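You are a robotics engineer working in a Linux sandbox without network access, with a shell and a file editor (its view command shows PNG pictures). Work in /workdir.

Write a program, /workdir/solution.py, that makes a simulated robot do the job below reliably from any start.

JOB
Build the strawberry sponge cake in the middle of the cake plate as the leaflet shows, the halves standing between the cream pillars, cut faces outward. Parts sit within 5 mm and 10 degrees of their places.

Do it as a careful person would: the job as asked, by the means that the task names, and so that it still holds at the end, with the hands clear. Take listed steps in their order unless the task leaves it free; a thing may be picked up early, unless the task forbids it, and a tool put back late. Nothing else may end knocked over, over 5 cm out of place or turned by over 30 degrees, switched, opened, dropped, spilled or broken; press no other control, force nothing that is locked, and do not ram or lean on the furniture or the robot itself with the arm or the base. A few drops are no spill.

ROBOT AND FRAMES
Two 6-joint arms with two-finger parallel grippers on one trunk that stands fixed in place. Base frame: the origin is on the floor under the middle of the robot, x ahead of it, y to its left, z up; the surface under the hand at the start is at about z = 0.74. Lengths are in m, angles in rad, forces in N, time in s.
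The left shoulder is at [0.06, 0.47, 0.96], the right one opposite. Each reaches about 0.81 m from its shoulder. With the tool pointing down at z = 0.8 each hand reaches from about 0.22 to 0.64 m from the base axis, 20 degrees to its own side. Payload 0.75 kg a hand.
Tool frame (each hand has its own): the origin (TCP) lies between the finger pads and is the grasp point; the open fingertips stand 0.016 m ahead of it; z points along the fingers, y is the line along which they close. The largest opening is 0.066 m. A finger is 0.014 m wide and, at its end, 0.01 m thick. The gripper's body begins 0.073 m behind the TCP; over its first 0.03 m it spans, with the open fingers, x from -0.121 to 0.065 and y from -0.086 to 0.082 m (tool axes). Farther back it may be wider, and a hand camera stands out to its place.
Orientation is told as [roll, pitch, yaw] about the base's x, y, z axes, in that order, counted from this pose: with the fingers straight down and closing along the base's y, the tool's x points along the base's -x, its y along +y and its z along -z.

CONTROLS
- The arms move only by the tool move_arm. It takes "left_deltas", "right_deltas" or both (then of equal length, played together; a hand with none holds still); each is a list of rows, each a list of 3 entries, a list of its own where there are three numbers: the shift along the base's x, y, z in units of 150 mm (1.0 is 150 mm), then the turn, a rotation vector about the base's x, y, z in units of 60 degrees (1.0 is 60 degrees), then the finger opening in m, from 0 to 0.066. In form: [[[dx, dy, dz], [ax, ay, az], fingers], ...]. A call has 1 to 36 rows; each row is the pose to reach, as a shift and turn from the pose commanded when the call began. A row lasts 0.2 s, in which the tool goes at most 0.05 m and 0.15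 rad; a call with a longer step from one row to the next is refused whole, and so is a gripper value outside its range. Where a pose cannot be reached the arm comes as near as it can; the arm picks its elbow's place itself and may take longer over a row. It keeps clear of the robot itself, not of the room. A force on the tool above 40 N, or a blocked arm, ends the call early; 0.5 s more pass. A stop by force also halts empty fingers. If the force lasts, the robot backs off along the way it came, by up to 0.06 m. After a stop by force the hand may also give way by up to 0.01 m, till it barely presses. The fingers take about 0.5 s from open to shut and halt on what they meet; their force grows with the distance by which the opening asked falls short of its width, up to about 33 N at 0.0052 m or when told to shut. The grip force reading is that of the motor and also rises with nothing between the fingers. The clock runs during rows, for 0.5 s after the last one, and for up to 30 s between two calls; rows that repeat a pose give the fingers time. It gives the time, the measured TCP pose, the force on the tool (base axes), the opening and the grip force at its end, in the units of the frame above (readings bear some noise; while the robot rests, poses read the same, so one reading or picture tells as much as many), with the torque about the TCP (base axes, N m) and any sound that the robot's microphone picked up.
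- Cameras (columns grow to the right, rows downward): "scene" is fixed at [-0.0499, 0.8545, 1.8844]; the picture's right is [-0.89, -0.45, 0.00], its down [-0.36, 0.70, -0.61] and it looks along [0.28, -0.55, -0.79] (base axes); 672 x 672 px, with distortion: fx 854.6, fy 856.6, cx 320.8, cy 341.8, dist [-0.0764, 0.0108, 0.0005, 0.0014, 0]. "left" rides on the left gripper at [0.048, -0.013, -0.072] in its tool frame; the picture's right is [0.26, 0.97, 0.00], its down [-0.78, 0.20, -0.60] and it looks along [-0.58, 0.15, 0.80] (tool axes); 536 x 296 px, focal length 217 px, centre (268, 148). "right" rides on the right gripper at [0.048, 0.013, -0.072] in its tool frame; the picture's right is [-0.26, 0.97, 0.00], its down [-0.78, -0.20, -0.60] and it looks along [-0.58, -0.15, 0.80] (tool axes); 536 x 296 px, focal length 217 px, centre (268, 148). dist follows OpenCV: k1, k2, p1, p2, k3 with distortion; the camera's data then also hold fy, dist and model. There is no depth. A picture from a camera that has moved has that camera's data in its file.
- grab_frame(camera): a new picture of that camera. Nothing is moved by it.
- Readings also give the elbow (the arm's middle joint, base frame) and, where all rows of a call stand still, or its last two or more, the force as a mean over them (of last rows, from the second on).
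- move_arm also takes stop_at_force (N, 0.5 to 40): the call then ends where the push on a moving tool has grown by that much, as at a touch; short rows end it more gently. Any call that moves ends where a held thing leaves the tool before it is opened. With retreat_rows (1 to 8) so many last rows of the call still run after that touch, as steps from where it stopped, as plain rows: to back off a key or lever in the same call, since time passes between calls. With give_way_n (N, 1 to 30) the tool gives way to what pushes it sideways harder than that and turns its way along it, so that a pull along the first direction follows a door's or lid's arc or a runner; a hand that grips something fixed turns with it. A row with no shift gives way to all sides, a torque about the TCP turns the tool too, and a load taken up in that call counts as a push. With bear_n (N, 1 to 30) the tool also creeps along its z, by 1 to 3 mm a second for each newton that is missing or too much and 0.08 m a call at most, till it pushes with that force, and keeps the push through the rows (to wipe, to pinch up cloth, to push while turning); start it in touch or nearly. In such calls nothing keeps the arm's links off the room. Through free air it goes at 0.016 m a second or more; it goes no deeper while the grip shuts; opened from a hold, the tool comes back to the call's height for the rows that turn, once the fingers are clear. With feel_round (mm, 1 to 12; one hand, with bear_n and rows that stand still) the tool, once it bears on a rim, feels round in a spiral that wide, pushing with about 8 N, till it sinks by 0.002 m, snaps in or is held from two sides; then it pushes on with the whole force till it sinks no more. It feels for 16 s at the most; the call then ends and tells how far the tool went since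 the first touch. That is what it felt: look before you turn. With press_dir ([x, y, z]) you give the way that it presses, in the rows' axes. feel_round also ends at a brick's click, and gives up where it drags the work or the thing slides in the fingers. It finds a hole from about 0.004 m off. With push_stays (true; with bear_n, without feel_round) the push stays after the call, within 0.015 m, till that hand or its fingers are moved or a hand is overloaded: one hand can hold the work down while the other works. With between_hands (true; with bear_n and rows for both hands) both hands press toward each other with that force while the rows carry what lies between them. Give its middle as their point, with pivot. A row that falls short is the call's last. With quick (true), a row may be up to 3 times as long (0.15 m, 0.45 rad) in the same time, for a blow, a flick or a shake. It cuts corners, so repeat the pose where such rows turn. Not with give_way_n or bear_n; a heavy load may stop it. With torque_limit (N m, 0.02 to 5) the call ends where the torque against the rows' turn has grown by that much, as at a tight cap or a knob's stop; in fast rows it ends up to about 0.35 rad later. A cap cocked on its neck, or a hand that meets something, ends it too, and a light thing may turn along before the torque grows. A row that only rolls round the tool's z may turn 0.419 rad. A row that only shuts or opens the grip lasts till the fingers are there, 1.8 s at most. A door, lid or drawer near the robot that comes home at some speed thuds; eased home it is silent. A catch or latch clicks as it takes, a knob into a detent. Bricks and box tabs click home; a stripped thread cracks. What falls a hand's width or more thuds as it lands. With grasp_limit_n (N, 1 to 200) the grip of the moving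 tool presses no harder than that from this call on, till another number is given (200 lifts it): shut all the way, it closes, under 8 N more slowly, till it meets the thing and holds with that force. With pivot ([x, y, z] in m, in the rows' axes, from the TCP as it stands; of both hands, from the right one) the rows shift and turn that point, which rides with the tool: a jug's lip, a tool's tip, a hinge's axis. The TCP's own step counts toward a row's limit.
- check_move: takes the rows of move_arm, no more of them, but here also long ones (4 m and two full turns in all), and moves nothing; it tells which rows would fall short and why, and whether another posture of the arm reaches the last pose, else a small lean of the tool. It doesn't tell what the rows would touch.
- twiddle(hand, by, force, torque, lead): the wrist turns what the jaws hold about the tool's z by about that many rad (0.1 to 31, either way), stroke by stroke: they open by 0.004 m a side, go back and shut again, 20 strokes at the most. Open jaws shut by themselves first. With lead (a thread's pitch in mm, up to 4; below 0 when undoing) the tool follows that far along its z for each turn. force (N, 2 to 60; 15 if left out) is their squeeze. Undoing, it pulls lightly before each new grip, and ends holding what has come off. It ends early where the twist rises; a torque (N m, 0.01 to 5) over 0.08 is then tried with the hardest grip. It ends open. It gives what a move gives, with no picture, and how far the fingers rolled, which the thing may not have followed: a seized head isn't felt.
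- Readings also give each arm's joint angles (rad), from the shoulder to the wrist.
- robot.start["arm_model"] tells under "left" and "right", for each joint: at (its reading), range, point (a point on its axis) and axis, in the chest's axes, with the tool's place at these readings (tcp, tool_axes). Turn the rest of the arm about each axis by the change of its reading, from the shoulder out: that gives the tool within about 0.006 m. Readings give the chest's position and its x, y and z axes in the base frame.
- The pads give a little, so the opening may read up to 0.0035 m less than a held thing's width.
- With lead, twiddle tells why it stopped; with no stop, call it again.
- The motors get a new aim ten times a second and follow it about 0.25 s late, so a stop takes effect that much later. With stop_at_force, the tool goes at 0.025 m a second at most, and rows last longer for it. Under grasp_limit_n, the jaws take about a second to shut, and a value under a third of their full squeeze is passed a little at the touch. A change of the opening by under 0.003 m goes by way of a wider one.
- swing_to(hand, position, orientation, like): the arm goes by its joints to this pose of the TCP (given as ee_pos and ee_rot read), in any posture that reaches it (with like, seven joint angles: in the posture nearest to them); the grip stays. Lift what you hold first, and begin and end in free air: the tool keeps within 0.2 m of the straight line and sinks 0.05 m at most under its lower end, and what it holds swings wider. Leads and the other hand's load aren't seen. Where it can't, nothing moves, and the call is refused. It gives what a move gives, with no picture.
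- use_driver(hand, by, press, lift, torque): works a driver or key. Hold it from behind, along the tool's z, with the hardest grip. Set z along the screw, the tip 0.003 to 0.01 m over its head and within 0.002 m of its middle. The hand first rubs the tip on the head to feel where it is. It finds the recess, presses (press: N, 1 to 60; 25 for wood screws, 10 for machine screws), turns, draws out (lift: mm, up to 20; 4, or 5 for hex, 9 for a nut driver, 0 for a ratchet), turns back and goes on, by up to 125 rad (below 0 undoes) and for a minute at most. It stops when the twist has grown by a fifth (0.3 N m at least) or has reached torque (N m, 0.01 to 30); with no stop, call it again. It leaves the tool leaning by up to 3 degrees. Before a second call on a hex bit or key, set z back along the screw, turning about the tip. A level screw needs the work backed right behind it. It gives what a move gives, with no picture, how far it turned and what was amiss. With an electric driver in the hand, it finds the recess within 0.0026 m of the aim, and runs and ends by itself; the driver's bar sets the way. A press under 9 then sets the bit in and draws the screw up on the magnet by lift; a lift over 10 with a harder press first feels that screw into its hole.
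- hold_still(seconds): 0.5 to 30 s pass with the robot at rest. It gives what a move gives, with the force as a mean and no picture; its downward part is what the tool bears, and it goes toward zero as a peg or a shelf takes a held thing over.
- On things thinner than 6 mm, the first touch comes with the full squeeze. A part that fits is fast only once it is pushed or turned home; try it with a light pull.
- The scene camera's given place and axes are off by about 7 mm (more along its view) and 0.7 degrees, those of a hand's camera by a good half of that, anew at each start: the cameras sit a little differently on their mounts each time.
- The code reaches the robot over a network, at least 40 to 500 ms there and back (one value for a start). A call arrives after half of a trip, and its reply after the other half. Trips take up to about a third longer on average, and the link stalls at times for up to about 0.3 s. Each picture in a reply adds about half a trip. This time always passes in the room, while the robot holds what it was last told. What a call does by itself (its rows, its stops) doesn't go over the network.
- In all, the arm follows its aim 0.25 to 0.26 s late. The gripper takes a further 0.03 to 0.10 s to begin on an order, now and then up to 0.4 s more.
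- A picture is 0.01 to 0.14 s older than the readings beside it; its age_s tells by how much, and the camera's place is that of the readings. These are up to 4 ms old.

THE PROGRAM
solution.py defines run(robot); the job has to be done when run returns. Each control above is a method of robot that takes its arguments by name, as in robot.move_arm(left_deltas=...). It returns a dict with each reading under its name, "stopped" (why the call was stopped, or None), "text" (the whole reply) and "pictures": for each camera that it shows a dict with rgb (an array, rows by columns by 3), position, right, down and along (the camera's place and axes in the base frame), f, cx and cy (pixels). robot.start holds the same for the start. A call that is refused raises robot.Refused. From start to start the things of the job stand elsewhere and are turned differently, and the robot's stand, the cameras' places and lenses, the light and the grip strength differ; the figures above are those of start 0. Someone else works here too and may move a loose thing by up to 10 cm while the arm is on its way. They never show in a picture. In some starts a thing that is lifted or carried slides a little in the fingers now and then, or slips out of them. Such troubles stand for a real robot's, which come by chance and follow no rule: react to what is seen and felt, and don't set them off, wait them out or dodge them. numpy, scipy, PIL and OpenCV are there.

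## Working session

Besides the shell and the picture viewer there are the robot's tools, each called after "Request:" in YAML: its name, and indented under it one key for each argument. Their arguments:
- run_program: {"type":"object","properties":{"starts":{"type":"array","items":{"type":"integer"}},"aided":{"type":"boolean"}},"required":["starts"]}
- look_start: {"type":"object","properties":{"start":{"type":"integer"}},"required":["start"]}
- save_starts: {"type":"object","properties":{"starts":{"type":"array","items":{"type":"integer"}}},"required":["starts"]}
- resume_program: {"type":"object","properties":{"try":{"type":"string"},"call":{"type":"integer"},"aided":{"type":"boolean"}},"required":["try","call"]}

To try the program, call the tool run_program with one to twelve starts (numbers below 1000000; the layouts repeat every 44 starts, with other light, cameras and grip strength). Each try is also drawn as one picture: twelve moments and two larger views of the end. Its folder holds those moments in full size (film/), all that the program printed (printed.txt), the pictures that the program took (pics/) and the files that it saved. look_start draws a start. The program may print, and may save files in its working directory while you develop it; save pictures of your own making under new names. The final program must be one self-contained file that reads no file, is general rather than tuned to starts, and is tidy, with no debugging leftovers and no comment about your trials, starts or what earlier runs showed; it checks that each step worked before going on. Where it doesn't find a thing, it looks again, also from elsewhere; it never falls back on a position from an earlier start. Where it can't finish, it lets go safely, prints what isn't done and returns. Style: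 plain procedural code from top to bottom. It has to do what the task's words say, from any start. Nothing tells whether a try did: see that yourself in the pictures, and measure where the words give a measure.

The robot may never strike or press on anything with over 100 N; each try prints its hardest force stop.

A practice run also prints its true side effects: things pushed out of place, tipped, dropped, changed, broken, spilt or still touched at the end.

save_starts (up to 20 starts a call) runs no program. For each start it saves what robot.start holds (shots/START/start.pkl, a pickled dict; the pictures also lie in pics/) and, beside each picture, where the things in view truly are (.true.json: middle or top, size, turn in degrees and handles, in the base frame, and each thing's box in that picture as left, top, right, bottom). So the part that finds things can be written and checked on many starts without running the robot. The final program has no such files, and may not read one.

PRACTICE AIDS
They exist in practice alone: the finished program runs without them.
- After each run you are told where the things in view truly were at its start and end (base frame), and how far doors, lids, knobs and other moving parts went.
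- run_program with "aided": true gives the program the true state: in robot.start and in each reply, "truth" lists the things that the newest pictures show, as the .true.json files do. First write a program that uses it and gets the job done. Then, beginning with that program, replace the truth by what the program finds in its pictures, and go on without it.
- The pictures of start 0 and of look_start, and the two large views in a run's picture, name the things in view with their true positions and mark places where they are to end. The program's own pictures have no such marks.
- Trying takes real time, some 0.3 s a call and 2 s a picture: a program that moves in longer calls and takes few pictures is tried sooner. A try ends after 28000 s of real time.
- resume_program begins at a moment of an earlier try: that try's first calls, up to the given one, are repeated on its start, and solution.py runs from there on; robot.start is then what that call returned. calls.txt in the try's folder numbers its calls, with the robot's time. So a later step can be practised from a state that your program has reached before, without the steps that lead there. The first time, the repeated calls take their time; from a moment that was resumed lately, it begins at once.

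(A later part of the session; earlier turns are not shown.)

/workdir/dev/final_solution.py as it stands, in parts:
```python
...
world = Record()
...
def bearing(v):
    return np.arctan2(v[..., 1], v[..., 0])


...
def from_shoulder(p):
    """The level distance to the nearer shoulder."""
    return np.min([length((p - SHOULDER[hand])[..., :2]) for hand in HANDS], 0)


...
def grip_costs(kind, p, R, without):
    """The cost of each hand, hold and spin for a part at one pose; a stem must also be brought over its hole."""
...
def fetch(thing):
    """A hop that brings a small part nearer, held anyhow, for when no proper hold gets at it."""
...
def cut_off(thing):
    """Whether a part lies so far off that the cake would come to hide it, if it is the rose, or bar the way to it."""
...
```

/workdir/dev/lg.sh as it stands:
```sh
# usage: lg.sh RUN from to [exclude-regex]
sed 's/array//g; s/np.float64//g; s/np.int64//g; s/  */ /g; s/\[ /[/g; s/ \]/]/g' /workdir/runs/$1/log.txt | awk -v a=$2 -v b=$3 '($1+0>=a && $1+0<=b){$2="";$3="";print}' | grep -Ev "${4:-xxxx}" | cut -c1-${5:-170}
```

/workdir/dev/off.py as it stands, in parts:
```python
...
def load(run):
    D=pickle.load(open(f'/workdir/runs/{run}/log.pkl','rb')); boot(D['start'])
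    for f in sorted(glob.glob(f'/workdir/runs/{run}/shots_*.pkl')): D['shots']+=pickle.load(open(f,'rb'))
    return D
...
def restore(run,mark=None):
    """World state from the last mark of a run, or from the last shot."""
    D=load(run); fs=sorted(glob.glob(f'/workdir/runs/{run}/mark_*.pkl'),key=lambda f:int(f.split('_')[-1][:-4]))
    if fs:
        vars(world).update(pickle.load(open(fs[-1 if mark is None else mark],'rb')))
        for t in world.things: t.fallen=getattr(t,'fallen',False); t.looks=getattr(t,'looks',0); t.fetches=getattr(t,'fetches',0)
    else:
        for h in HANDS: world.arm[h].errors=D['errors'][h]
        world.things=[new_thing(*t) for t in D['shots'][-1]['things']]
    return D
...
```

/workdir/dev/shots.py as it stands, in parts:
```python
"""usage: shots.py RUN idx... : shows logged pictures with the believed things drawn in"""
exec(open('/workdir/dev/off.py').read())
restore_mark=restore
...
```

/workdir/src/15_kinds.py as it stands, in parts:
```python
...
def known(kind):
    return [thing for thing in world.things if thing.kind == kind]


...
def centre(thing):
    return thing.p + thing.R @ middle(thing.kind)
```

Request:
run_program:
  starts: [350,394,334,354,314,321,322,337,349,323,330,315]
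  aided: false

```text
start 350: the program ran to its end; ended at 1244 s after 602 calls; force stops 0; side effects: none; picture: runs/029_start350/film.png
truly, at the start (base frame, m): cake plate middle [0.537, -0.041, 0.745], turned 2.0 degrees; pillared sponge middle [0.635, 0.265, 0.806], turned -90.0 degrees; nested sponge middle [0.635, -0.345, 0.797], turned -90.0 degrees; strawberry half middle [0.362, 0.288, 0.756], turned 22.0 degrees; strawberry half middle [0.698, 0.162, 0.76], turned 88.0 degrees; strawberry half middle [0.409, 0.437, 0.756], turned -49.0 degrees; strawberry half middle [0.469, 0.462, 0.756], turned 84.0 degrees; strawberry half middle [0.408, 0.137, 0.76], turned 80.0 degrees; strawberry half middle [0.687, -0.097, 0.756], turned 79.0 degrees; hulled strawberry middle [0.435, -0.44, 0.76], turned -90.0 degrees; hulled strawberry middle [0.435, -0.374, 0.76], turned -43.0 degrees; hulled strawberry middle [0.435, -0.308, 0.76], turned 4.0 degrees; hulled strawberry middle [0.483, -0.432, 0.76], turned 150.0 degrees; hulled strawberry middle [0.501, -0.374, 0.76], turned 98.0 degrees; hulled strawberry middle [0.501, -0.309, 0.76], turned 146.0 degrees; flower pick middle [0.536, 0.165, 0.787], turned -90.0 degrees
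truly, at the end (base frame, m): cake plate middle [0.537, -0.041, 0.745], turned 2.0 degrees; pillared sponge middle [0.536, -0.041, 0.782], turned 91.0 degrees; nested sponge middle [0.635, -0.345, 0.797], turned -90.0 degrees; strawberry half middle [0.535, 0.023, 0.796], turned 89.0 degrees; strawberry half middle [0.482, -0.073, 0.796], turned -150.0 degrees; strawberry half middle [0.589, -0.009, 0.796], turned 30.0 degrees; strawberry half middle [0.589, -0.074, 0.796], turned -30.0 degrees; strawberry half middle [0.536, -0.102, 0.796], turned -89.0 degrees; strawberry half middle [0.731, -0.095, 0.746], turned 40.0 degrees; hulled strawberry middle [0.435, -0.44, 0.76], turned -90.0 degrees; hulled strawberry middle [0.435, -0.374, 0.76], turned -43.0 degrees; hulled strawberry middle [0.435, -0.308, 0.76], turned 4.0 degrees; hulled strawberry middle [0.483, -0.432, 0.76], turned 150.0 degrees; hulled strawberry middle [0.501, -0.374, 0.76], turned 98.0 degrees; hulled strawberry middle [0.501, -0.309, 0.76], turned 146.0 degrees; flower pick middle [0.536, 0.165, 0.787], turned -90.0 degrees
Not done: half, nested sponge, berry, pick, rose. Reason: the half cannot be gripped and brought to its place.

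start 394: the program ran to its end; ended at 1312 s after 669 calls; force stops 0; side effects: none; picture: runs/029_start394/film.png
truly, at the start (base frame, m): cake plate middle [0.537, -0.041, 0.745], turned 2.0 degrees; pillared sponge middle [0.635, 0.265, 0.806], turned -90.0 degrees; nested sponge middle [0.635, -0.345, 0.797], turned -90.0 degrees; strawberry half middle [0.362, 0.288, 0.756], turned 22.0 degrees; strawberry half middle [0.698, 0.162, 0.76], turned 88.0 degrees; strawberry half middle [0.409, 0.437, 0.756], turned -49.0 degrees; strawberry half middle [0.469, 0.462, 0.756], turned 84.0 degrees; strawberry half middle [0.408, 0.137, 0.76], turned 80.0 degrees; strawberry half middle [0.687, -0.097, 0.756], turned 79.0 degrees; hulled strawberry middle [0.435, -0.44, 0.76], turned -90.0 degrees; hulled strawberry middle [0.435, -0.374, 0.76], turned -43.0 degrees; hulled strawberry middle [0.435, -0.308, 0.76], turned 4.0 degrees; hulled strawberry middle [0.483, -0.432, 0.76], turned 150.0 degrees; hulled strawberry middle [0.501, -0.374, 0.76], turned 98.0 degrees; hulled strawberry middle [0.501, -0.309, 0.76], turned 146.0 degrees; flower pick middle [0.536, 0.165, 0.787], turned -90.0 degrees
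truly, at the end (base frame, m): cake plate middle [0.537, -0.041, 0.745], turned 2.0 degrees; pillared sponge middle [0.522, -0.055, 0.782], turned 30.0 degrees; nested sponge middle [0.635, -0.345, 0.797], turned -90.0 degrees; strawberry half middle [0.467, -0.023, 0.796], turned 149.0 degrees; strawberry half middle [0.469, -0.087, 0.796], turned -150.0 degrees; strawberry half middle [0.575, -0.085, 0.796], turned -32.0 degrees; strawberry half middle [0.575, -0.024, 0.796], turned 27.0 degrees; strawberry half middle [0.522, 0.007, 0.796], turned 89.0 degrees; strawberry half middle [0.695, -0.09, 0.756], turned 138.0 degrees; hulled strawberry middle [0.435, -0.44, 0.76], turned -90.0 degrees; hulled strawberry middle [0.435, -0.374, 0.76], turned -43.0 degrees; hulled strawberry middle [0.435, -0.308, 0.76], turned 4.0 degrees; hulled strawberry middle [0.483, -0.432, 0.76], turned 150.0 degrees; hulled strawberry middle [0.501, -0.374, 0.76], turned 98.0 degrees; hulled strawberry middle [0.501, -0.309, 0.76], turned 146.0 degrees; flower pick middle [0.536, 0.165, 0.787], turned -90.0 degrees
Not done: half, nested sponge, berry, pick, rose. Reason: the half cannot be gripped and brought to its place.

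start 334: the program ran to its end; ended at 1614 s after 843 calls; force stops 1, the hardest at 40 N; side effects: none; picture: runs/029_start334/film.png
truly, at the start (base frame, m): cake plate middle [0.588, -0.021, 0.745], turned 3.0 degrees; pillared sponge middle [0.619, 0.27, 0.806], turned -91.0 degrees; nested sponge middle [0.619, -0.316, 0.797], turned -91.0 degrees; strawberry half middle [0.464, 0.241, 0.76], turned 45.0 degrees; strawberry half middle [0.403, 0.168, 0.76], turned -148.0 degrees; strawberry half middle [0.475, 0.296, 0.76], turned -83.0 degrees; strawberry half middle [0.606, 0.152, 0.76], turned 180.0 degrees; strawberry half middle [0.444, 0.181, 0.76], turned 162.0 degrees; strawberry half middle [0.512, 0.47, 0.756], turned -69.0 degrees; hulled strawberry middle [0.418, -0.409, 0.76], turned -91.0 degrees; hulled strawberry middle [0.419, -0.343, 0.76], turned -44.0 degrees; hulled strawberry middle [0.419, -0.279, 0.76], turned 6.0 degrees; hulled strawberry middle [0.484, -0.41, 0.76], turned 50.0 degrees; hulled strawberry middle [0.485, -0.344, 0.76], turned 97.0 degrees; hulled strawberry middle [0.485, -0.278, 0.76], turned 144.0 degrees; flower pick middle [0.517, 0.172, 0.787], turned -91.0 degrees
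truly, at the end (base frame, m): cake plate middle [0.588, -0.021, 0.745], turned 3.0 degrees; pillared sponge middle [0.59, -0.021, 0.782], turned -150.0 degrees; nested sponge middle [0.589, -0.021, 0.837], turned -90.0 degrees; strawberry half middle [0.535, 0.011, 0.796], turned 152.0 degrees; hulled strawberry middle [0.561, 0.029, 0.86], turned -135.0 degrees; hulled strawberry middle [0.533, -0.02, 0.86], turned -60.0 degrees; hulled strawberry middle [0.562, -0.069, 0.86], turned -100.0 degrees; hulled strawberry middle [0.645, -0.021, 0.86], turned 5.0 degrees; hulled strawberry middle [0.616, 0.029, 0.86], turned 53.0 degrees; hulled strawberry middle [0.617, -0.07, 0.86], turned 115.0 degrees; flower pick middle [0.59, -0.02, 0.831], turned -73.0 degrees; sugar rose middle [0.589, -0.021, 0.873], turned 17.0 degrees

start 354: the program ran to its end; ended at 1395 s after 806 calls; force stops 0; side effects: none; picture: runs/029_start354/film.png
truly, at the start (base frame, m): cake plate middle [0.487, 0.009, 0.745], turned -2.0 degrees; pillared sponge middle [0.585, 0.315, 0.806], turned -90.0 degrees; nested sponge middle [0.573, -0.268, 0.797], turned -91.0 degrees; strawberry half middle [0.348, 0.154, 0.756], turned -118.0 degrees; strawberry half middle [0.421, 0.28, 0.76], turned 139.0 degrees; strawberry half middle [0.361, 0.48, 0.756], turned -92.0 degrees; strawberry half middle [0.411, 0.406, 0.76], turned -113.0 degrees; strawberry half middle [0.488, 0.436, 0.76], turned -82.0 degrees; strawberry half middle [0.316, 0.373, 0.756], turned -146.0 degrees; hulled strawberry middle [0.372, -0.36, 0.76], turned -91.0 degrees; hulled strawberry middle [0.373, -0.294, 0.76], turned -44.0 degrees; hulled strawberry middle [0.373, -0.228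, 0.76], turned 3.0 degrees; hulled strawberry middle [0.438, -0.361, 0.76], turned 50.0 degrees; hulled strawberry middle [0.439, -0.295, 0.76], turned 97.0 degrees; hulled strawberry middle [0.439, -0.229, 0.76], turned 144.0 degrees; flower pick middle [0.484, 0.216, 0.787], turned -90.0 degrees
truly, at the end (base frame, m): cake plate middle [0.487, 0.009, 0.745], turned -2.0 degrees; pillared sponge middle [0.488, 0.008, 0.782], turned 149.0 degrees; nested sponge middle [0.488, 0.007, 0.837], turned -91.0 degrees; hulled strawberry middle [0.461, 0.057, 0.86], turned -105.0 degrees; hulled strawberry middle [0.459, -0.041, 0.86], turned -43.0 degrees; hulled strawberry middle [0.515, 0.056, 0.86], turned 63.0 degrees; hulled strawberry middle [0.431, 0.008, 0.86], turned 51.0 degrees; hulled strawberry middle [0.515, -0.04, 0.86], turned 98.0 degrees; hulled strawberry middle [0.543, 0.008, 0.86], turned 115.0 degrees; flower pick middle [0.487, 0.007, 0.831], turned -93.0 degrees; sugar rose middle [0.486, 0.007, 0.873], turned -56.0 degrees; filling tray middle [0.508, 0.313, 0.757], turned -90.0 degrees

start 314: the program ran to its end; ended at 1468 s after 833 calls; force stops 1, the hardest at 40 N; side effects: none; picture: runs/029_start314/film.png
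truly, at the start (base frame, m): cake plate middle [0.489, -0.058, 0.745], turned -2.0 degrees; pillared sponge middle [0.618, 0.251, 0.806], turned -91.0 degrees; nested sponge middle [0.622, -0.346, 0.797], turned -93.0 degrees; strawberry half middle [0.609, 0.136, 0.76], turned -98.0 degrees; strawberry half middle [0.458, 0.301, 0.76], turned -166.0 degrees; strawberry half middle [0.556, 0.135, 0.76], turned 134.0 degrees; strawberry half middle [0.452, 0.242, 0.76], turned 31.0 degrees; strawberry half middle [0.401, 0.377, 0.76], turned -132.0 degrees; strawberry half middle [0.519, 0.474, 0.756], turned 87.0 degrees; hulled strawberry middle [0.417, -0.43, 0.76], turned -93.0 degrees; hulled strawberry middle [0.434, -0.369, 0.76], turned 6.0 degrees; hulled strawberry middle [0.424, -0.298, 0.76], turned 1.0 degrees; hulled strawberry middle [0.483, -0.417, 0.76], turned -117.0 degrees; hulled strawberry middle [0.487, -0.368, 0.76], turned 95.0 degrees; hulled strawberry middle [0.505, -0.293, 0.76], turned -123.0 degrees; flower pick middle [0.514, 0.154, 0.787], turned -91.0 degrees
truly, at the end (base frame, m): cake plate middle [0.489, -0.058, 0.745], turned -2.0 degrees; pillared sponge middle [0.489, -0.058, 0.782], turned 30.0 degrees; nested sponge middle [0.49, -0.058, 0.837], turned -89.0 degrees; hulled strawberry middle [0.462, -0.107, 0.86], turned -93.0 degrees; hulled strawberry middle [0.518, -0.107, 0.86], turned 6.0 degrees; hulled strawberry middle [0.434, -0.059, 0.86], turned 1.0 degrees; hulled strawberry middle [0.546, -0.058, 0.86], turned -132.0 degrees; hulled strawberry middle [0.461, -0.009, 0.86], turned 110.0 degrees; hulled strawberry middle [0.516, -0.009, 0.86], turned -139.0 degrees; flower pick middle [0.49, -0.058,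 0.831], turned -101.0 degrees; sugar rose middle [0.491, -0.058, 0.873], turned -102.0 degrees; topping tray middle [0.547, -0.342, 0.757], turned -93.0 degrees

start 321: the program ran to its end; ended at 1194 s after 590 calls; force stops 0; side effects: none; picture: runs/029_start321/film.png
truly, at the start (base frame, m): cake plate middle [0.462, 0.049, 0.745], turned 0.0 degrees; pillared sponge middle [0.585, 0.315, 0.806], turned -90.0 degrees; nested sponge middle [0.585, -0.295, 0.797], turned -90.0 degrees; strawberry half middle [0.437, 0.209, 0.76], turned 79.0 degrees; strawberry half middle [0.459, 0.427, 0.76], turned 176.0 degrees; strawberry half middle [0.579, 0.48, 0.756], turned -87.0 degrees; strawberry half middle [0.605, 0.137, 0.756], turned 0.0 degrees; strawberry half middle [0.423, 0.26, 0.76], turned 136.0 degrees; strawberry half middle [0.389, 0.409, 0.76], turned -156.0 degrees; hulled strawberry middle [0.385, -0.39, 0.76], turned -90.0 degrees; hulled strawberry middle [0.385, -0.324, 0.76], turned -43.0 degrees; hulled strawberry middle [0.385, -0.258, 0.76], turned 4.0 degrees; hulled strawberry middle [0.451, -0.39, 0.76], turned 51.0 degrees; hulled strawberry middle [0.451, -0.324, 0.76], turned 98.0 degrees; hulled strawberry middle [0.452, -0.241, 0.76], turned -125.0 degrees; flower pick middle [0.484, 0.216, 0.787], turned -90.0 degrees
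truly, at the end (base frame, m): cake plate middle [0.462, 0.049, 0.745], turned 0.0 degrees; pillared sponge middle [0.462, 0.049, 0.782], turned 150.0 degrees; nested sponge middle [0.463, 0.05, 0.837], turned -89.0 degrees; hulled strawberry middle [0.435, 0.097, 0.86], turned -87.0 degrees; hulled strawberry middle [0.405, 0.049, 0.86], turned -58.0 degrees; hulled strawberry middle [0.491, 0.099, 0.86], turned 50.0 degrees; hulled strawberry middle [0.437, 0.0, 0.86], turned 50.0 degrees; hulled strawberry middle [0.518, 0.051, 0.86], turned 68.0 degrees; hulled strawberry middle [0.49, 0.003, 0.86], turned -139.0 degrees; sugar rose middle [0.463, 0.048, 0.873], turned -16.0 degrees; filling tray middle [0.51, 0.315, 0.757], turned -90.0 degrees; topping tray middle [0.51, -0.295, 0.757], turned -90.0 degrees

start 322: the program ran to its end; ended at 1226 s after 722 calls; force stops 2, the hardest at 40 N; side effects: none; picture: runs/029_start322/film.png
truly, at the start (base frame, m): cake plate middle [0.566, -0.002, 0.745], turned -6.0 degrees; pillared sponge middle [0.685, 0.315, 0.806], turned -90.0 degrees; nested sponge middle [0.682, -0.287, 0.797], turned -91.0 degrees; strawberry half middle [0.414, 0.239, 0.756], turned 40.0 degrees; strawberry half middle [0.486, 0.381, 0.76], turned -102.0 degrees; strawberry half middle [0.444, 0.505, 0.756], turned 69.0 degrees; strawberry half middle [0.421, 0.425, 0.756], turned 65.0 degrees; strawberry half middle [0.505, 0.209, 0.76], turned -174.0 degrees; strawberry half middle [0.709, 0.194, 0.76], turned 135.0 degrees; hulled strawberry middle [0.48, -0.378, 0.76], turned -91.0 degrees; hulled strawberry middle [0.481, -0.312, 0.76], turned -44.0 degrees; hulled strawberry middle [0.482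, -0.246, 0.76], turned 3.0 degrees; hulled strawberry middle [0.546, -0.379, 0.76], turned 50.0 degrees; hulled strawberry middle [0.547, -0.313, 0.76], turned 97.0 degrees; hulled strawberry middle [0.548, -0.247, 0.76], turned 144.0 degrees; flower pick middle [0.584, 0.216, 0.787], turned -90.0 degrees
truly, at the end (base frame, m): cake plate middle [0.566, -0.002, 0.745], turned -6.0 degrees; pillared sponge middle [0.568, -0.002, 0.782], turned 89.0 degrees; nested sponge middle [0.568, -0.001, 0.837], turned -91.0 degrees; hulled strawberry middle [0.539, -0.049, 0.86], turned -91.0 degrees; hulled strawberry middle [0.596, 0.048, 0.86], turned 46.0 degrees; hulled strawberry middle [0.623, -0.003, 0.86], turned 63.0 degrees; hulled strawberry middle [0.54, 0.047, 0.86], turned -10.0 degrees; hulled strawberry middle [0.51, -0.001, 0.86], turned 98.0 degrees; hulled strawberry middle [0.594, -0.05, 0.86], turned 144.0 degrees; sugar rose middle [0.568, -0.001, 0.873], turned -28.0 degrees

start 337: the program ran to its end; ended at 1402 s after 772 calls; force stops 1, the hardest at 40 N; side effects: none; picture: runs/029_start337/film.png
truly, at the start (base frame, m): cake plate middle [0.518, -0.119, 0.745], turned 0.0 degrees; pillared sponge middle [0.635, 0.215, 0.806], turned -90.0 degrees; nested sponge middle [0.633, -0.398, 0.797], turned -90.0 degrees; strawberry half middle [0.623, 0.107, 0.76], turned 104.0 degrees; strawberry half middle [0.391, 0.025, 0.756], turned -156.0 degrees; strawberry half middle [0.692, 0.106, 0.76], turned 130.0 degrees; strawberry half middle [0.478, 0.277, 0.76], turned 63.0 degrees; strawberry half middle [0.502, 0.193, 0.76], turned 77.0 degrees; strawberry half middle [0.423, 0.12, 0.76], turned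 -165.0 degrees; hulled strawberry middle [0.432, -0.492, 0.76], turned -90.0 degrees; hulled strawberry middle [0.433, -0.426, 0.76], turned -43.0 degrees; hulled strawberry middle [0.446, -0.369, 0.76], turned 101.0 degrees; hulled strawberry middle [0.498, -0.492, 0.76], turned 51.0 degrees; hulled strawberry middle [0.499, -0.426, 0.76], turned 98.0 degrees; hulled strawberry middle [0.499, -0.36, 0.76], turned 145.0 degrees; flower pick middle [0.534, 0.116, 0.787], turned -90.0 degrees
truly, at the end (base frame, m): cake plate middle [0.518, -0.119, 0.745], turned 0.0 degrees; pillared sponge middle [0.517, -0.12, 0.782], turned 90.0 degrees; nested sponge middle [0.519, -0.119, 0.837], turned -88.0 degrees; strawberry half middle [0.516, -0.058, 0.796], turned 91.0 degrees; strawberry half middle [0.464, -0.089, 0.796], turned 151.0 degrees; strawberry half middle [0.465, -0.151, 0.796], turned -149.0 degrees; hulled strawberry middle [0.463, -0.122, 0.86], turned -90.0 degrees; hulled strawberry middle [0.492, -0.167, 0.86], turned -43.0 degrees; hulled strawberry middle [0.489, -0.071, 0.86], turned 100.0 degrees; hulled strawberry middle [0.574, -0.117, 0.86], turned 50.0 degrees; hulled strawberry middle [0.548, -0.167, 0.86], turned 98.0 degrees; hulled strawberry middle [0.545, -0.069, 0.86], turned 146.0 degrees; flower pick middle [0.519, -0.12, 0.831], turned -117.0 degrees; sugar rose middle [0.518, -0.12, 0.873], turned -130.0 degrees; topping tray middle [0.558, -0.397, 0.757], turned -90.0 degrees

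start 349: the program ran to its end; ended at 1254 s after 721 calls; force stops 0; side effects: none; picture: runs/029_start349/film.png
truly, at the start (base frame, m): cake plate middle [0.475, -0.027, 0.745], turned -6.0 degrees; pillared sponge middle [0.535, 0.265, 0.806], turned -90.0 degrees; nested sponge middle [0.521, -0.32, 0.797], turned -90.0 degrees; strawberry half middle [0.593, 0.429, 0.756], turned -47.0 degrees; strawberry half middle [0.431, 0.45, 0.756], turned -151.0 degrees; strawberry half middle [0.375, 0.33, 0.76], turned -134.0 degrees; strawberry half middle [0.513, 0.381, 0.76], turned -156.0 degrees; strawberry half middle [0.323, 0.454, 0.756], turned 74.0 degrees; strawberry half middle [0.33, 0.157, 0.76], turned 11.0 degrees; hulled strawberry middle [0.322, -0.416, 0.76], turned -90.0 degrees; hulled strawberry middle [0.321, -0.35, 0.76], turned -43.0 degrees; hulled strawberry middle [0.321, -0.284, 0.76], turned 4.0 degrees; hulled strawberry middle [0.388, -0.416, 0.76], turned 51.0 degrees; hulled strawberry middle [0.387, -0.35, 0.76], turned 98.0 degrees; hulled strawberry middle [0.387, -0.286, 0.76], turned 146.0 degrees; flower pick middle [0.434, 0.166, 0.787], turned -90.0 degrees
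truly, at the end (base frame, m): cake plate middle [0.475, -0.027, 0.745], turned -6.0 degrees; pillared sponge middle [0.476, -0.025, 0.782], turned 90.0 degrees; nested sponge middle [0.475, -0.026, 0.837], turned -90.0 degrees; strawberry half middle [0.421, -0.056, 0.796], turned -149.0 degrees; strawberry half middle [0.475, -0.087, 0.796], turned -90.0 degrees; hulled strawberry middle [0.419, -0.027, 0.86], turned -90.0 degrees; hulled strawberry middle [0.505, -0.075, 0.86], turned -58.0 degrees; hulled strawberry middle [0.447, 0.023, 0.86], turned 3.0 degrees; hulled strawberry middle [0.503, 0.023, 0.86], turned 20.0 degrees; hulled strawberry middle [0.531, -0.025, 0.86], turned 68.0 degrees; hulled strawberry middle [0.447, -0.074, 0.86], turned 147.0 degrees; flower pick middle [0.475, -0.026, 0.831], turned -94.0 degrees; sugar rose middle [0.475, -0.027, 0.873], turned -162.0 degrees; topping tray middle [0.446, -0.32, 0.757], turned -90.0 degrees; filling tray middle [0.46, 0.265, 0.757], turned -90.0 degrees

start 323: the program ran to its end; ended at 2212 s after 1179 calls; force stops 3, the hardest at 40 N; side effects: none; picture: runs/029_start323/film.png
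truly, at the start (base frame, m): cake plate middle [0.626, 0.067, 0.745], turned 13.0 degrees; pillared sponge middle [0.671, 0.364, 0.806], turned -91.0 degrees; nested sponge middle [0.675, -0.254, 0.797], turned -91.0 degrees; strawberry half middle [0.46, 0.516, 0.756], turned -95.0 degrees; strawberry half middle [0.461, 0.437, 0.76], turned -36.0 degrees; strawberry half middle [0.491, 0.247, 0.76], turned -144.0 degrees; strawberry half middle [0.644, 0.492, 0.76], turned 93.0 degrees; strawberry half middle [0.527, 0.41, 0.76], turned 134.0 degrees; strawberry half middle [0.54, 0.343, 0.76], turned 88.0 degrees; hulled strawberry middle [0.473, -0.344, 0.76], turned -91.0 degrees; hulled strawberry middle [0.475, -0.278, 0.76], turned -44.0 degrees; hulled strawberry middle [0.476, -0.212, 0.76], turned 3.0 degrees; hulled strawberry middle [0.539, -0.346, 0.76], turned 50.0 degrees; hulled strawberry middle [0.558, -0.281, 0.76], turned -165.0 degrees; hulled strawberry middle [0.558, -0.209, 0.76], turned -103.0 degrees; flower pick middle [0.569, 0.265, 0.787], turned -91.0 degrees
truly, at the end (base frame, m): cake plate middle [0.626, 0.067, 0.745], turned 13.0 degrees; pillared sponge middle [0.628, 0.068, 0.782], turned 151.0 degrees; nested sponge middle [0.628, 0.068, 0.837], turned -90.0 degrees; strawberry half middle [0.575, 0.1, 0.796], turned 152.0 degrees; strawberry half middle [0.627, 0.132, 0.796], turned 90.0 degrees; hulled strawberry middle [0.6, 0.116, 0.86], turned -91.0 degrees; hulled strawberry middle [0.655, 0.117, 0.86], turned -44.0 degrees; hulled strawberry middle [0.572, 0.067, 0.86], turned 63.0 degrees; hulled strawberry middle [0.654, 0.019, 0.86], turned 21.0 degrees; hulled strawberry middle [0.6, 0.019, 0.86], turned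 165.0 degrees; hulled strawberry middle [0.683, 0.068, 0.86], turned -166.0 degrees; flower pick middle [0.628, 0.067, 0.831], turned -70.0 degrees; sugar rose middle [0.627, 0.068, 0.873], turned 13.0 degrees

start 330: the program ran to its end; ended at 1217 s after 676 calls; force stops 0; side effects: none; picture: runs/029_start330/film.png
truly, at the start (base frame, m): cake plate middle [0.428, 0.011, 0.745], turned 7.0 degrees; pillared sponge middle [0.535, 0.315, 0.806], turned -90.0 degrees; nested sponge middle [0.52, -0.342, 0.797], turned -93.0 degrees; strawberry half middle [0.276, 0.22, 0.756], turned 8.0 degrees; strawberry half middle [0.353, 0.503, 0.756], turned 101.0 degrees; strawberry half middle [0.608, 0.195, 0.76], turned -10.0 degrees; strawberry half middle [0.37, 0.391, 0.76], turned -162.0 degrees; strawberry half middle [0.61, 0.108, 0.756], turned -23.0 degrees; strawberry half middle [0.416, 0.413, 0.76], turned -23.0 degrees; hulled strawberry middle [0.315, -0.426, 0.76], turned -93.0 degrees; hulled strawberry middle [0.319, -0.36, 0.76], turned -46.0 degrees; hulled strawberry middle [0.323, -0.294, 0.76], turned 1.0 degrees; hulled strawberry middle [0.381, -0.429, 0.76], turned 48.0 degrees; hulled strawberry middle [0.385, -0.363, 0.76], turned 95.0 degrees; hulled strawberry middle [0.389, -0.298, 0.76], turned 142.0 degrees; flower pick middle [0.434, 0.216, 0.787], turned -90.0 degrees
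truly, at the end (base frame, m): cake plate middle [0.428, 0.011, 0.745], turned 7.0 degrees; pillared sponge middle [0.428, 0.011, 0.782], turned 150.0 degrees; nested sponge middle [0.428, 0.011, 0.837], turned -90.0 degrees; hulled strawberry middle [0.4, 0.06, 0.86], turned -93.0 degrees; hulled strawberry middle [0.372, 0.012, 0.86], turned -46.0 degrees; hulled strawberry middle [0.402, -0.038, 0.86], turned 0.0 degrees; hulled strawberry middle [0.457, 0.06, 0.86], turned 18.0 degrees; hulled strawberry middle [0.456, -0.037, 0.86], turned 95.0 degrees; hulled strawberry middle [0.484, 0.012, 0.86], turned -161.0 degrees; flower pick middle [0.428, 0.011, 0.831], turned -92.0 degrees; sugar rose middle [0.428, 0.011, 0.873], turned 18.0 degrees; topping tray middle [0.445, -0.338, 0.757], turned -93.0 degrees; filling tray middle [0.46, 0.315, 0.757], turned -90.0 degrees

start 315: the program ran to its end; ended at 1230 s after 647 calls; force stops 0; side effects: none; picture: runs/029_start315/film.png
truly, at the start (base frame, m): cake plate middle [0.451, -0.015, 0.745], turned 0.0 degrees; pillared sponge middle [0.573, 0.305, 0.806], turned -92.0 degrees; nested sponge middle [0.585, -0.295, 0.797], turned -90.0 degrees; strawberry half middle [0.377, 0.226, 0.76], turned 146.0 degrees; strawberry half middle [0.369, 0.431, 0.76], turned -59.0 degrees; strawberry half middle [0.518, 0.188, 0.76], turned 8.0 degrees; strawberry half middle [0.421, 0.302, 0.76], turned 23.0 degrees; strawberry half middle [0.35, 0.51, 0.756], turned -119.0 degrees; strawberry half middle [0.594, 0.033, 0.756], turned 164.0 degrees; hulled strawberry middle [0.386, -0.388, 0.76], turned -91.0 degrees; hulled strawberry middle [0.385, -0.324, 0.76], turned -43.0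 degrees; hulled strawberry middle [0.385, -0.258, 0.76], turned 4.0 degrees; hulled strawberry middle [0.451, -0.39, 0.76], turned 51.0 degrees; hulled strawberry middle [0.446, -0.308, 0.76], turned -160.0 degrees; hulled strawberry middle [0.451, -0.258, 0.76], turned 145.0 degrees; flower pick middle [0.469, 0.209, 0.787], turned -92.0 degrees
truly, at the end (base frame, m): cake plate middle [0.451, -0.015, 0.745], turned 0.0 degrees; pillared sponge middle [0.452, -0.014, 0.782], turned 90.0 degrees; nested sponge middle [0.453, -0.014, 0.837], turned -89.0 degrees; hulled strawberry middle [0.426, -0.064, 0.86], turned -61.0 degrees; hulled strawberry middle [0.424, 0.034, 0.86], turned -58.0 degrees; hulled strawberry middle [0.48, -0.061, 0.86], turned 4.0 degrees; hulled strawberry middle [0.397, -0.014, 0.86], turned 51.0 degrees; hulled strawberry middle [0.48, 0.035, 0.86], turned 172.0 degrees; hulled strawberry middle [0.509, -0.014, 0.86], turned 115.0 degrees; sugar rose middle [0.453, -0.014, 0.873], turned 31.0 degrees; filling tray middle [0.498, 0.308, 0.757], turned -92.0 degrees; topping tray middle [0.51, -0.295, 0.757], turned -90.0 degrees
```

```bash
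cd /workdir; sh dev/lg.sh 029_start350 150 520 "counts|band|unturned" 200 | head -60; echo; sh dev/lg.sh 029_start394 150 560 "counts|band|unturned" 200 | head -70
```

```text
165.0   examine right half 0.70 [-0.7 0.9 0.] tilt 0
165.0   plan half right 12.0 [693.2 -90.8 740.] [428.9 80.3 740.] None
180.2   confirm 0.59 [0.2 -0.3 0.] 1.9
185.2   grasp right half miss [-0.7 -0.2 -0.9] tilt 53 h 24 [-0.1 1.7 0.8] [-0.4 0.8 0.4]
187.9   STOPPED stopped in row 6 (right hand): the held thing left the tool; the commanded pose is now the measured one
189.7   ASTRAY [-3.2 -5. -32.3] [1.1 -1.8 0.1]
189.7   BAD GRIP 0.0
189.7   LOST the half is not held as it should be
256.9   sight left [('pla', ([0.2, 0.]), (-0.0))]
256.9   stock [0, 0, 0, 0]
256.9   MARK pillared sponge call 124
256.9   plan pillared sponge left 1.8 [641.3 263.5 774.] [542.2 -42.1 750.] None
275.7   sight left [('pil', ([0. , -0.2]), (0.0))]
275.7   plan pillared sponge left 1.8 [641.3 263.3 774.] [542.2 -42.1 750.] None
280.4   confirm 0.200
285.4   grasp left pillared sponge miss [-0.5 -0.3 1.6] tilt 38 h 56 [0.4 -0.4 -2.4] [0.7 -1.3 -0.]
298.8   again [-1.4 -1.4 -1.5]
306.1   put miss [0.5 -1.2 -2.2] gap 51.7 51.7 tilt 38 [1.1 -2.2 12.9] [0.2 -1.2 4.7] [-1.2 -0.5 -1.4]
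315.0   sight left [('pla', ([-0.2, -0.]), (-0.0)), ('pil', ([-1.2, -0.1]), (-0.5))]
315.0   OFFSET 0.21
315.0   MARK half call 154
315.0   plan half left 4.7 [420.4 430.3 740.] [403.2 -33.8 740.] None
326.2   examine left half 0.56 [0.4 0.1 0.] tilt 0
326.2   plan half left 4.7 [420.7 430.4 740.] [403.2 -33.8 740.] None
334.8   confirm 0.48 [-0.3 0.3 0.] 0.5
339.9   grasp left half miss [1.1 -0.7 -0.4] tilt 15 h 21 [1.6 0.9 0.7] [0.7 -0.9 0.5]
355.5   put miss [0.5 0.3 -0.3] gap 14.3 14.2 tilt 15 [-1.5 -1.9 0.6] [0.3 0.1 -1.1] [-1.3 2.7 -1.3]
363.7   examine left half 0.66 [-1.1 -1.1 0.] tilt 0
363.7   OFFSET 16.66
363.7   plan half right 1.2 [401.9 -34.7 740.] [480.1 -76.7 780.] None
380.6   sight right [('pla', ([0.2, 0.]), (-0.0)), ('pil', ([0.3, 0.5]), (-0.5))]
380.6   plan half right 1.3 [401.9 -34.7 740.] [480.4 -76.2 780.] None
389.4   examine right half 0.56 [0. -0.1 0.] tilt 0
389.4   plan half right 1.3 [402.1 -34.9 740.] [480.4 -76.2 780.] None
397.3   confirm 0.53 [0.1 0.2 0.] 0.1
402.4   grasp right half miss [0.9 1.3 1.6] tilt 0 h 21 [0. 0.4 0.8] [-0.1 0.2 -0.4]
415.6   put miss [-0.5 0.3 -0.5] gap 14.3 14.3 tilt 0 [-0.6 -0. -1.6] [-0.6 0.6 -2.] [-1. 0.6 -0.2]
424.8   toppled 0.20 0.42
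424.8   other 0.42 0.42 0.9998328490043531
424.8   examine right half 0.42 [0.2 -1.1 0.] tilt 0
424.8   OFFSET 0.22
424.8   plan half left 5.3 [374.2 290.6 740.] [423.8 19. 740.] None
437.8   examine left half 0.57 [0.4 0.9 0.] tilt 0
437.8   plan half left 5.1 [374.9 290.8 740.] [423.8 19. 740.] None
444.7   confirm 0.63 [0. 0. 0.] 0.0
449.8   grasp left half miss [2.3 0.1 -0.1] tilt 8 h 21 [0.9 -0.5 1.6] [-1. -0.7 0.9]
462.9   put miss [-1.6 -0.2 -1.1] gap 27.4 27.4 tilt 8 [-1.7 -0.2 -2.2] [1.4 -1.9 2.1] [-1.3 0.6 -2.5]
470.3   examine left half 0.66 [1.6 -0.4 0.] tilt 0
470.3   OFFSET 17.92
470.3   plan half right 2.0 [425.2 18.5 740.] [540.7 -111.7 780.] None
486.7   examine right half 0.61 [-0.3 -0.4 0.] tilt 0
486.7   plan half right 2.0 [425.1 18.3 740.] [540.7 -111.7 780.] None
493.2   confirm 0.67 [0.2 0.1 0.] 1.0
498.2   grasp right half miss [-0.7 0.3 -1.7] tilt 15 h 25 [0.7 -0.8 -0.3] [0.3 -0.7 1.1]
511.9   put miss [0.3 1.4 1.2] gap 14.4 14.3 tilt 15 [0.8 -1. -0.4] [-0.7 -0.7 -1.1] [-0.3 -0.3 -0.5]

164.1   examine right half 0.66 [-0.7 0. 0.] tilt 0
164.1   plan half right 12.0 [694.1 -92.1 740.] [429.9 80. 740.] None
178.9   confirm 0.59 [0. 0.1 0.] 1.4
183.9   grasp right half miss [0.8 -0.3 0.7] tilt 53 h 24 [-1.6 3.4 0.2] [-0. -0.8 0.1]
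186.2   STOPPED stopped in row 5 (right hand): the held thing left the tool; the commanded pose is now the measured one
187.8   ASTRAY [-4.8 -2.1 -42.1] [0.6 -1.3 -0.1]
187.8   BAD GRIP 0.0001
187.8   LOST the half is not held as it should be
255.5   sight left [('pla', ([0.1, 0.3]), (0.0))]
255.5   stock [0, 0, 0, 0]
255.5   MARK pillared sponge call 124
255.5   plan pillared sponge left 1.8 [643. 262.8 774.] [543.7 -42.6 750.] None
274.6   sight left [('pil', ([-0. , -0.1]), (0.0))]
274.6   plan pillared sponge left 1.8 [643. 262.7 774.] [543.7 -42.6 750.] None
279.6   confirm 0.200
284.4   grasp left pillared sponge miss [-1.1 -0.9 -0.6] tilt 38 h 56 [0.3 -0.1 -1.2] [-0.1 -0.6 -0.5]
297.8   put miss [-0.5 -0.4 -1.4] gap 51.8 51.8 tilt 38 [-1.8 -1.8 -1.3] [-1.2 -1.4 0.5] [-1. -1.5 -1.]
306.8   sight left [('pla', ([0., 0.]), (0.0)), ('pil', ([0.4, 0.3]), (0.0))]
306.8   OFFSET 0.09
306.8   MARK half call 149
306.8   plan pillared sponge right 0.7 [544.1 -42.3 750.] [528.4 -56.2 750.] None
321.2   sight right [('pla', ([0.1, 0.1]), (0.0)), ('pil', ([0.3, 0.3]), (0.0))]
321.2   plan pillared sponge right 0.7 [544.4 -42. 750.] [528.3 -56.1 750.] None
326.6   confirm 0.200
331.6   grasp right pillared sponge miss [0.5 -0.8 0.] tilt 23 h 57 [0.2 -0.3 0.6] [0.4 -0. 0.4]
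340.4   put miss [-1.2 -0.6 -2.3] gap 51.5 51.5 tilt 23 [-0.2 0.9 3.4] [-0.4 0.5 -3.4] [-0.8 -0.4 -6.1]
350.5   sight right [('pla', ([-0.2, -0.1]), (0.0)), ('pil', ([0.5, -0.2]), (-0.5))]
350.5   OFFSET 4.04
350.5   plan half left 4.5 [422.5 429.9 740.] [412.2 -50.9 740.] None
363.7   examine left half 0.64 [-0.1 0.3 0.] tilt 0
363.7   plan half left 4.5 [422.2 430.1 740.] [412.2 -50.9 740.] None
370.1   confirm 0.47 [-0.1 0.1 0.] 0.9
375.1   grasp left half miss [-0. 0.2 -0.3] tilt 23 h 20 [-0.1 0.8 -0.9] [-0.4 0.7 0.3]
394.8   put miss [-1.2 1.8 -3.9] gap 14.5 14.6 tilt 23 [-0.6 -1.1 0.4] [-0.2 -2. 1.8] [-0.2 -0.6 -0.3]
402.5   examine left half 0.60 [0. -0.9 0.] tilt 0
402.5   OFFSET 14.92
402.5   plan half right 0.7 [412.2 -51.8 740.] [467.9 -90.8 780.] None
418.9   examine right half 0.56 [0.9 -0.1 0.] tilt 0
418.9   plan half right 0.7 [413. -51.9 740.] [467.9 -90.8 780.] None
424.6   confirm 0.60 [-0.2 0. 0.] 0.2
429.4   grasp right half miss [0.4 1. 0.7] tilt 0 h 21 [-1.4 -0.4 -1.8] [0.3 -1.2 -1.1]
445.8   put miss [-1.3 0.3 -1.6] gap 14.3 14.3 tilt 0 [-1.3 1.7 -0.2] [0.4 0.5 -0.2] [-1.2 0.4 -1.5]
454.4   toppled 0.19 0.45
454.4   other 0.43 0.45 0.9979540204821117
454.4   examine right half 0.43 [1.4 -0.6 0.] tilt 0
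454.4   OFFSET 0.42
454.4   plan half left 4.9 [478.7 467.7 740.] [425.1 18.6 740.] None
467.8   examine left half 0.59 [-0. 0.4 0.] tilt 0
467.8   plan half left 4.9 [478.9 468.1 740.] [425.1 18.6 740.] None
473.1   confirm 0.58 [-0.1 0.2 0.] 0.5
478.2   grasp left half miss [1.5 -0. 0.8] tilt 8 h 21 [-1.2 -0.1 -0.1] [1.2 1.3 0.4]
493.8   put miss [-1.7 -0.1 -0.4] gap 14.4 14.4 tilt 8 [-1.8 0.6 -4.1] [0.4 -1. 1.5] [0. -1.1 0.7]
501.9   examine left half 0.60 [3.4 -0.2 0.] tilt 0
501.9   OFFSET 17.77
501.9   plan half right 2.0 [428.6 18.6 740.] [528.2 -126.3 780.] None
517.8   examine right half 0.61 [-0.1 0.1 0.] tilt 0
517.8   plan half right 2.0 [428.7 19.3 740.] [528.2 -126.3 780.] None
523.6   confirm 0.58 [0.1 0.3 0.] 4.3
528.4   grasp right half miss [0.2 0.1 1.9] tilt 8 h 25 [-1.2 -0. -1.5] [0.2 1.5 3.4]
541.8   put miss [-0.6 -0.6 -1.7] gap 15.0 15.0 tilt 8 [0.8 -1.6 -2.5] [0.3 1.7 -0.1] [-1.4 0.4 0.3]
549.5   toppled 0.22 0.48
549.5   other 0.49 0.48 0.9964769350875907
549.5   examine right half 0.49 [1.8 0.2 0.] tilt 0
549.5   OFFSET 0.36
549.5   plan pillared sponge right -2.3 [528.8 -56.3 750.] [528.3 -56.1 750.] ((1), (5))
558.7   confirm 0.200
```

```bash
cd /workdir; cat > dev/q16.py <<'E'
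exec(open('/workdir/dev/off.py').read())
for run in ('029_start350','029_start394'):
    D=load(run)
    fs=sorted(glob.glob(f'/workdir/runs/{run}/mark_*.pkl'),key=lambda f:int(f.split('_')[-1][:-4]))
    vars(world).update(pickle.load(open(fs[0],'rb')))
    print(run,world.back,[(i,s['tag'],s['call']) for i,s in enumerate(D['shots']) if 60<s['call']<90])
    for h in known('half'):
        if from_shoulder(h.p)>0.66 and h.p[1]<0:
            hop=fetch(h)
            print((h.p*1e3).round(),np.degrees(bearing(h.R[:,0])),h.R[2,2],h.seen_by,'%.3f'%from_shoulder(centre(h)),grip_costs('half',h.p,h.R,h).min((1,2)),'fetch',hop.cost,cut_off(h))
E
python3 dev/q16.py; sed -n 1,80p src/15_kinds.py; cat dev/shots.py
```

```text
029_start350 0.7570855939116963 [(27, '', 62), (28, '', 65), (29, '', 67), (30, 'half', 71), (31, 'half', 74), (32, 'half', 77), (33, 'half', 87), (34, 'half', 89)]
[733. -97. 740.] -11.118615274985144 0.9999999999999999 None 0.764 [inf inf] fetch inf False
029_start394 0.7583968624600295 [(27, '', 62), (28, '', 65), (29, '', 67), (30, 'half', 71), (31, 'half', 74), (32, 'half', 77), (33, 'half', 87), (34, 'half', 89)]
[696. -87. 740.] 139.99311290118595 0.9999999999999996 None 0.745 [inf inf] fetch inf False


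# ---------------------------------------------------------------- the parts

def lathe(profile, angles=np.arange(16) * np.pi / 8):
    """Points on a body of revolution; the profile lists radius and height."""
    return np.vstack([radius * outward(angles) + height * UP for radius, height in profile])


def six(radius, *rest):
    return [(*(radius * outward(k * SIXTH))[:2], *rest) for k in range(6)]


def holds(width, opening, heights, headings, tilts, x=0.0, cost=0.0):
    """Ways to hold a part: the tool's pose in the part's frame, the jaws' gaps, and a cost for a high grip."""
    return [Record(p=np.array([x, 0, height]) - PINCH * R[:, 2], R=R, width=width, opening=opening, cost=cost + 0.4 * rank)
            for rank, height in enumerate(heights) for heading in headings
            for R in attitude(np.radians(heading), np.radians(tilts))]


BERRY_PROFILE = [(0.0094, 0.0), (0.012, 0.002), (0.0134, 0.005), (0.014, 0.01), (0.0126, 0.016), (0.0103, 0.022),
                 (0.0071, 0.027), (0.0039, 0.0305), (0.002, 0.032)]
PILLAR = lathe([(0.0115, 0.03), (0.0115, 0.058), (0.007, 0.064)])
BAND = [(0, 0, 0.001, 0.0791, "red", "foot"), (0, 0, 0.0215, 0.0791, "red", "top")]
DISC = [("", lathe([(0.08, 0), (0.08, 0.03)]))]
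STEEP = np.arange(-60, 61, 7.5)
ANY_TILT = np.r_[-150:-74:15, -67.5, STEEP, 67.5, 75:151:15]
FROM_BEHIND = np.r_[30:68:7.5, 90, 105]

# Each part has its origin at its foot and z along its axis; the cut face of a half looks along x.
# posts: x, y, top and radius of cylinders that cover it.  circles: x, y, z, radius, colour and style of its markings.
# bodies: colour and hull.  spins: how many turns about its axis leave it alike.  lies: its tilts when it lies flat.
# sure: the score at which a match in a picture counts.  sunk: how deep its stem goes into a hole.
KINDS = {
    "pedestal": Record(posts=np.array([(0, 0, PEDESTAL - TRAY_FLOOR, 0.05)])),
    "holder": Record(posts=np.array([(0, 0, PEDESTAL - TRAY_FLOOR, 0.013)])),
    "hand": Record(
        posts=np.array([(x, y, z, 0.045) for x, y in ((-0.1, 0), (0.03, 0), (0, -0.06), (0, 0.06)) for z in (-0.07, -0.15)]
                       + [(0, 0, 0, 0.045), (0, 0, -0.26, 0.07)])),
    "plate": Record(
        posts=np.array([(0, 0, 0.01, 0.11)]),
        circles=[(0, 0, 0.01, 0.0869, "dark", "line"), (0, 0, 0.01, 0.1037, "dark", "line")]),
    "pillared sponge": Record(
        posts=np.array([(0, 0, 0.03, 0.08), (0, 0, 0.0604, 0.0255)] + six(0.064, 0.064, 0.0115)),
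        circles=BAND + [(0, 0, 0.0604, 0.0072, "dark", "hole")], bodies=DISC, count=1, spins=6, sunk=0.0,
        holds=holds(0.0516, WIDEST, [0.05, 0.055], range(0, 60, 15), STEEP)),
    "nested sponge": Record(
        posts=np.array([(0, 0, 0.03, 0.08), (0, 0, 0.046, 0.02)] + six(0.056, 0.035, 0.0205)),
        circles=BAND + six(0.056, 0.0323, 0.0178, "red", "rope"), bodies=DISC, count=1, spins=6, sunk=0.0,
        holds=holds(0.0395, 0.056, [0.042], range(0, 60, 15), STEEP)),
    "half": Record(
        posts=np.array([(-0.007, 0, 0.032, 0.008), (-0.005, 0.008, 0.022, 0.007), (-0.005, -0.008, 0.022, 0.007)]),
        bodies=[("red", lathe(BERRY_PROFILE, np.linspace(0.5, 1.5, 9) * np.pi) * (1.1, 1, 1))], count=6, spins=1,
        lies=[1.57, -1.88], sure=0.4, sunk=0.0,
        holds=holds(0.014, 0.029, [0.013, 0.017, 0.021], (90, -90), STEEP, -0.0075)
        + holds(0.026, 0.039, [0.013, 0.017], (0, 180), ANY_TILT, -0.005)
        + [hold for heading, sign in ((0, 1), (180, -1)) for side, x in ((1, -0.0105), (-1, -0.002))
           for hold in holds(0.026, 0.039, [0.013], [heading], sign * side * FROM_BEHIND, x, 1)]),
    "berry": Record(
        posts=np.array([(0, 0, 0.02, 0.014), (0, 0, 0.032, 0.009)]),
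        bodies=[("red", lathe(BERRY_PROFILE))], count=6, spins=24, lies=[1.75, 1.95], sure=0.4, sunk=0.0,
        holds=holds(0.027, 0.042, [0.015, 0.019], [0], ANY_TILT)),
    "pick": Record(
        posts=np.array([(0, 0, z, 0.006) for z in (0.005, 0.02, 0.035, 0.05)] + [(0, 0, 0.082, 0.0105)]),
        bodies=[("green", lathe([(0.0105, 0.069), (0.0105, 0.082)])),
                ("green", lathe([(0.004, 0.0), (0.00525, 0.008), (0.00525, 0.069)]))], count=1, spins=24, lies=[1.49],
        sure=0.15, sunk=0.069,
        holds=holds(0.0203, 0.036, [0.08], [0], ANY_TILT)),
    "rose": Record(
        posts=np.array([(0, 0, z, 0.003) for z in (0.002, 0.01, 0.018, 0.026)] + six(0.009, 0.038, 0.011)
                       + six(0.013, 0.055, 0.011)),
        bodies=[("red", lathe([(0.017, 0.0362), (0.0212, 0.0415), (0.0238, 0.0506), (0.011, 0.058)])),
                ("green", lathe([(0.0005, 0.001), (0.002, 0.004), (0.002, 0.03)]))], count=1, spins=24, lies=[1.12, 1.52],
        sure=0.25, sunk=0.031,
        holds=holds(0.04, 0.058, [0.046], [0], ANY_TILT)),
}
SMALL = ("half", "berry", "pick", "rose")
TWINS = {"half": "berry", "berry": "half"}


"""usage: shots.py RUN idx... : shows logged pictures with the believed things drawn in"""
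exec(open('/workdir/dev/off.py').read())
restore_mark=restore
def restore(D,s):
    for h in HANDS: world.arm[h].errors=s['errors'][h]
    world.things=[new_thing(*t) for t in s['things']]; return shot(s)
def draw(v):
    im=bgr(v)
    for t in world.things:
        K=KINDS[t.kind]
        pts=[project(v,place(t.p,t.R,lathe([(c[3],c[2])],np.arange(0,6.28,0.15))+(c[0],c[1],0))) for c in getattr(K,'circles',[])]
        if t.kind in SMALL: pts+=[outline(v,place(t.p,t.R,b)[None],14)[0][0] for _,b in K.bodies]
        for x in np.vstack(pts+[np.zeros((0,2))]):
            if np.abs(x).max()<1e4: cv2.circle(im,tuple(np.round(x).astype(int)),0,(255,255,0),-1)
    return im
if __name__=='__main__':
    D=load(sys.argv[1]); S=D['shots']
    if len(sys.argv)==2: print(' '.join('%d:%s@%.0f'%(i,s['tag'].replace(' ','_')[:9],s['state']['clock']) for i,s in enumerate(S)))
    else: sheet([cv2.putText(draw(restore(D,S[int(i)])),'%s %s %.0fs'%(i,S[int(i)]['tag'],S[int(i)]['state']['clock']),(3,290),0,0.5,(0,255,255)) for i in sys.argv[2:]],3 if len(sys.argv)>6 else 2)
```

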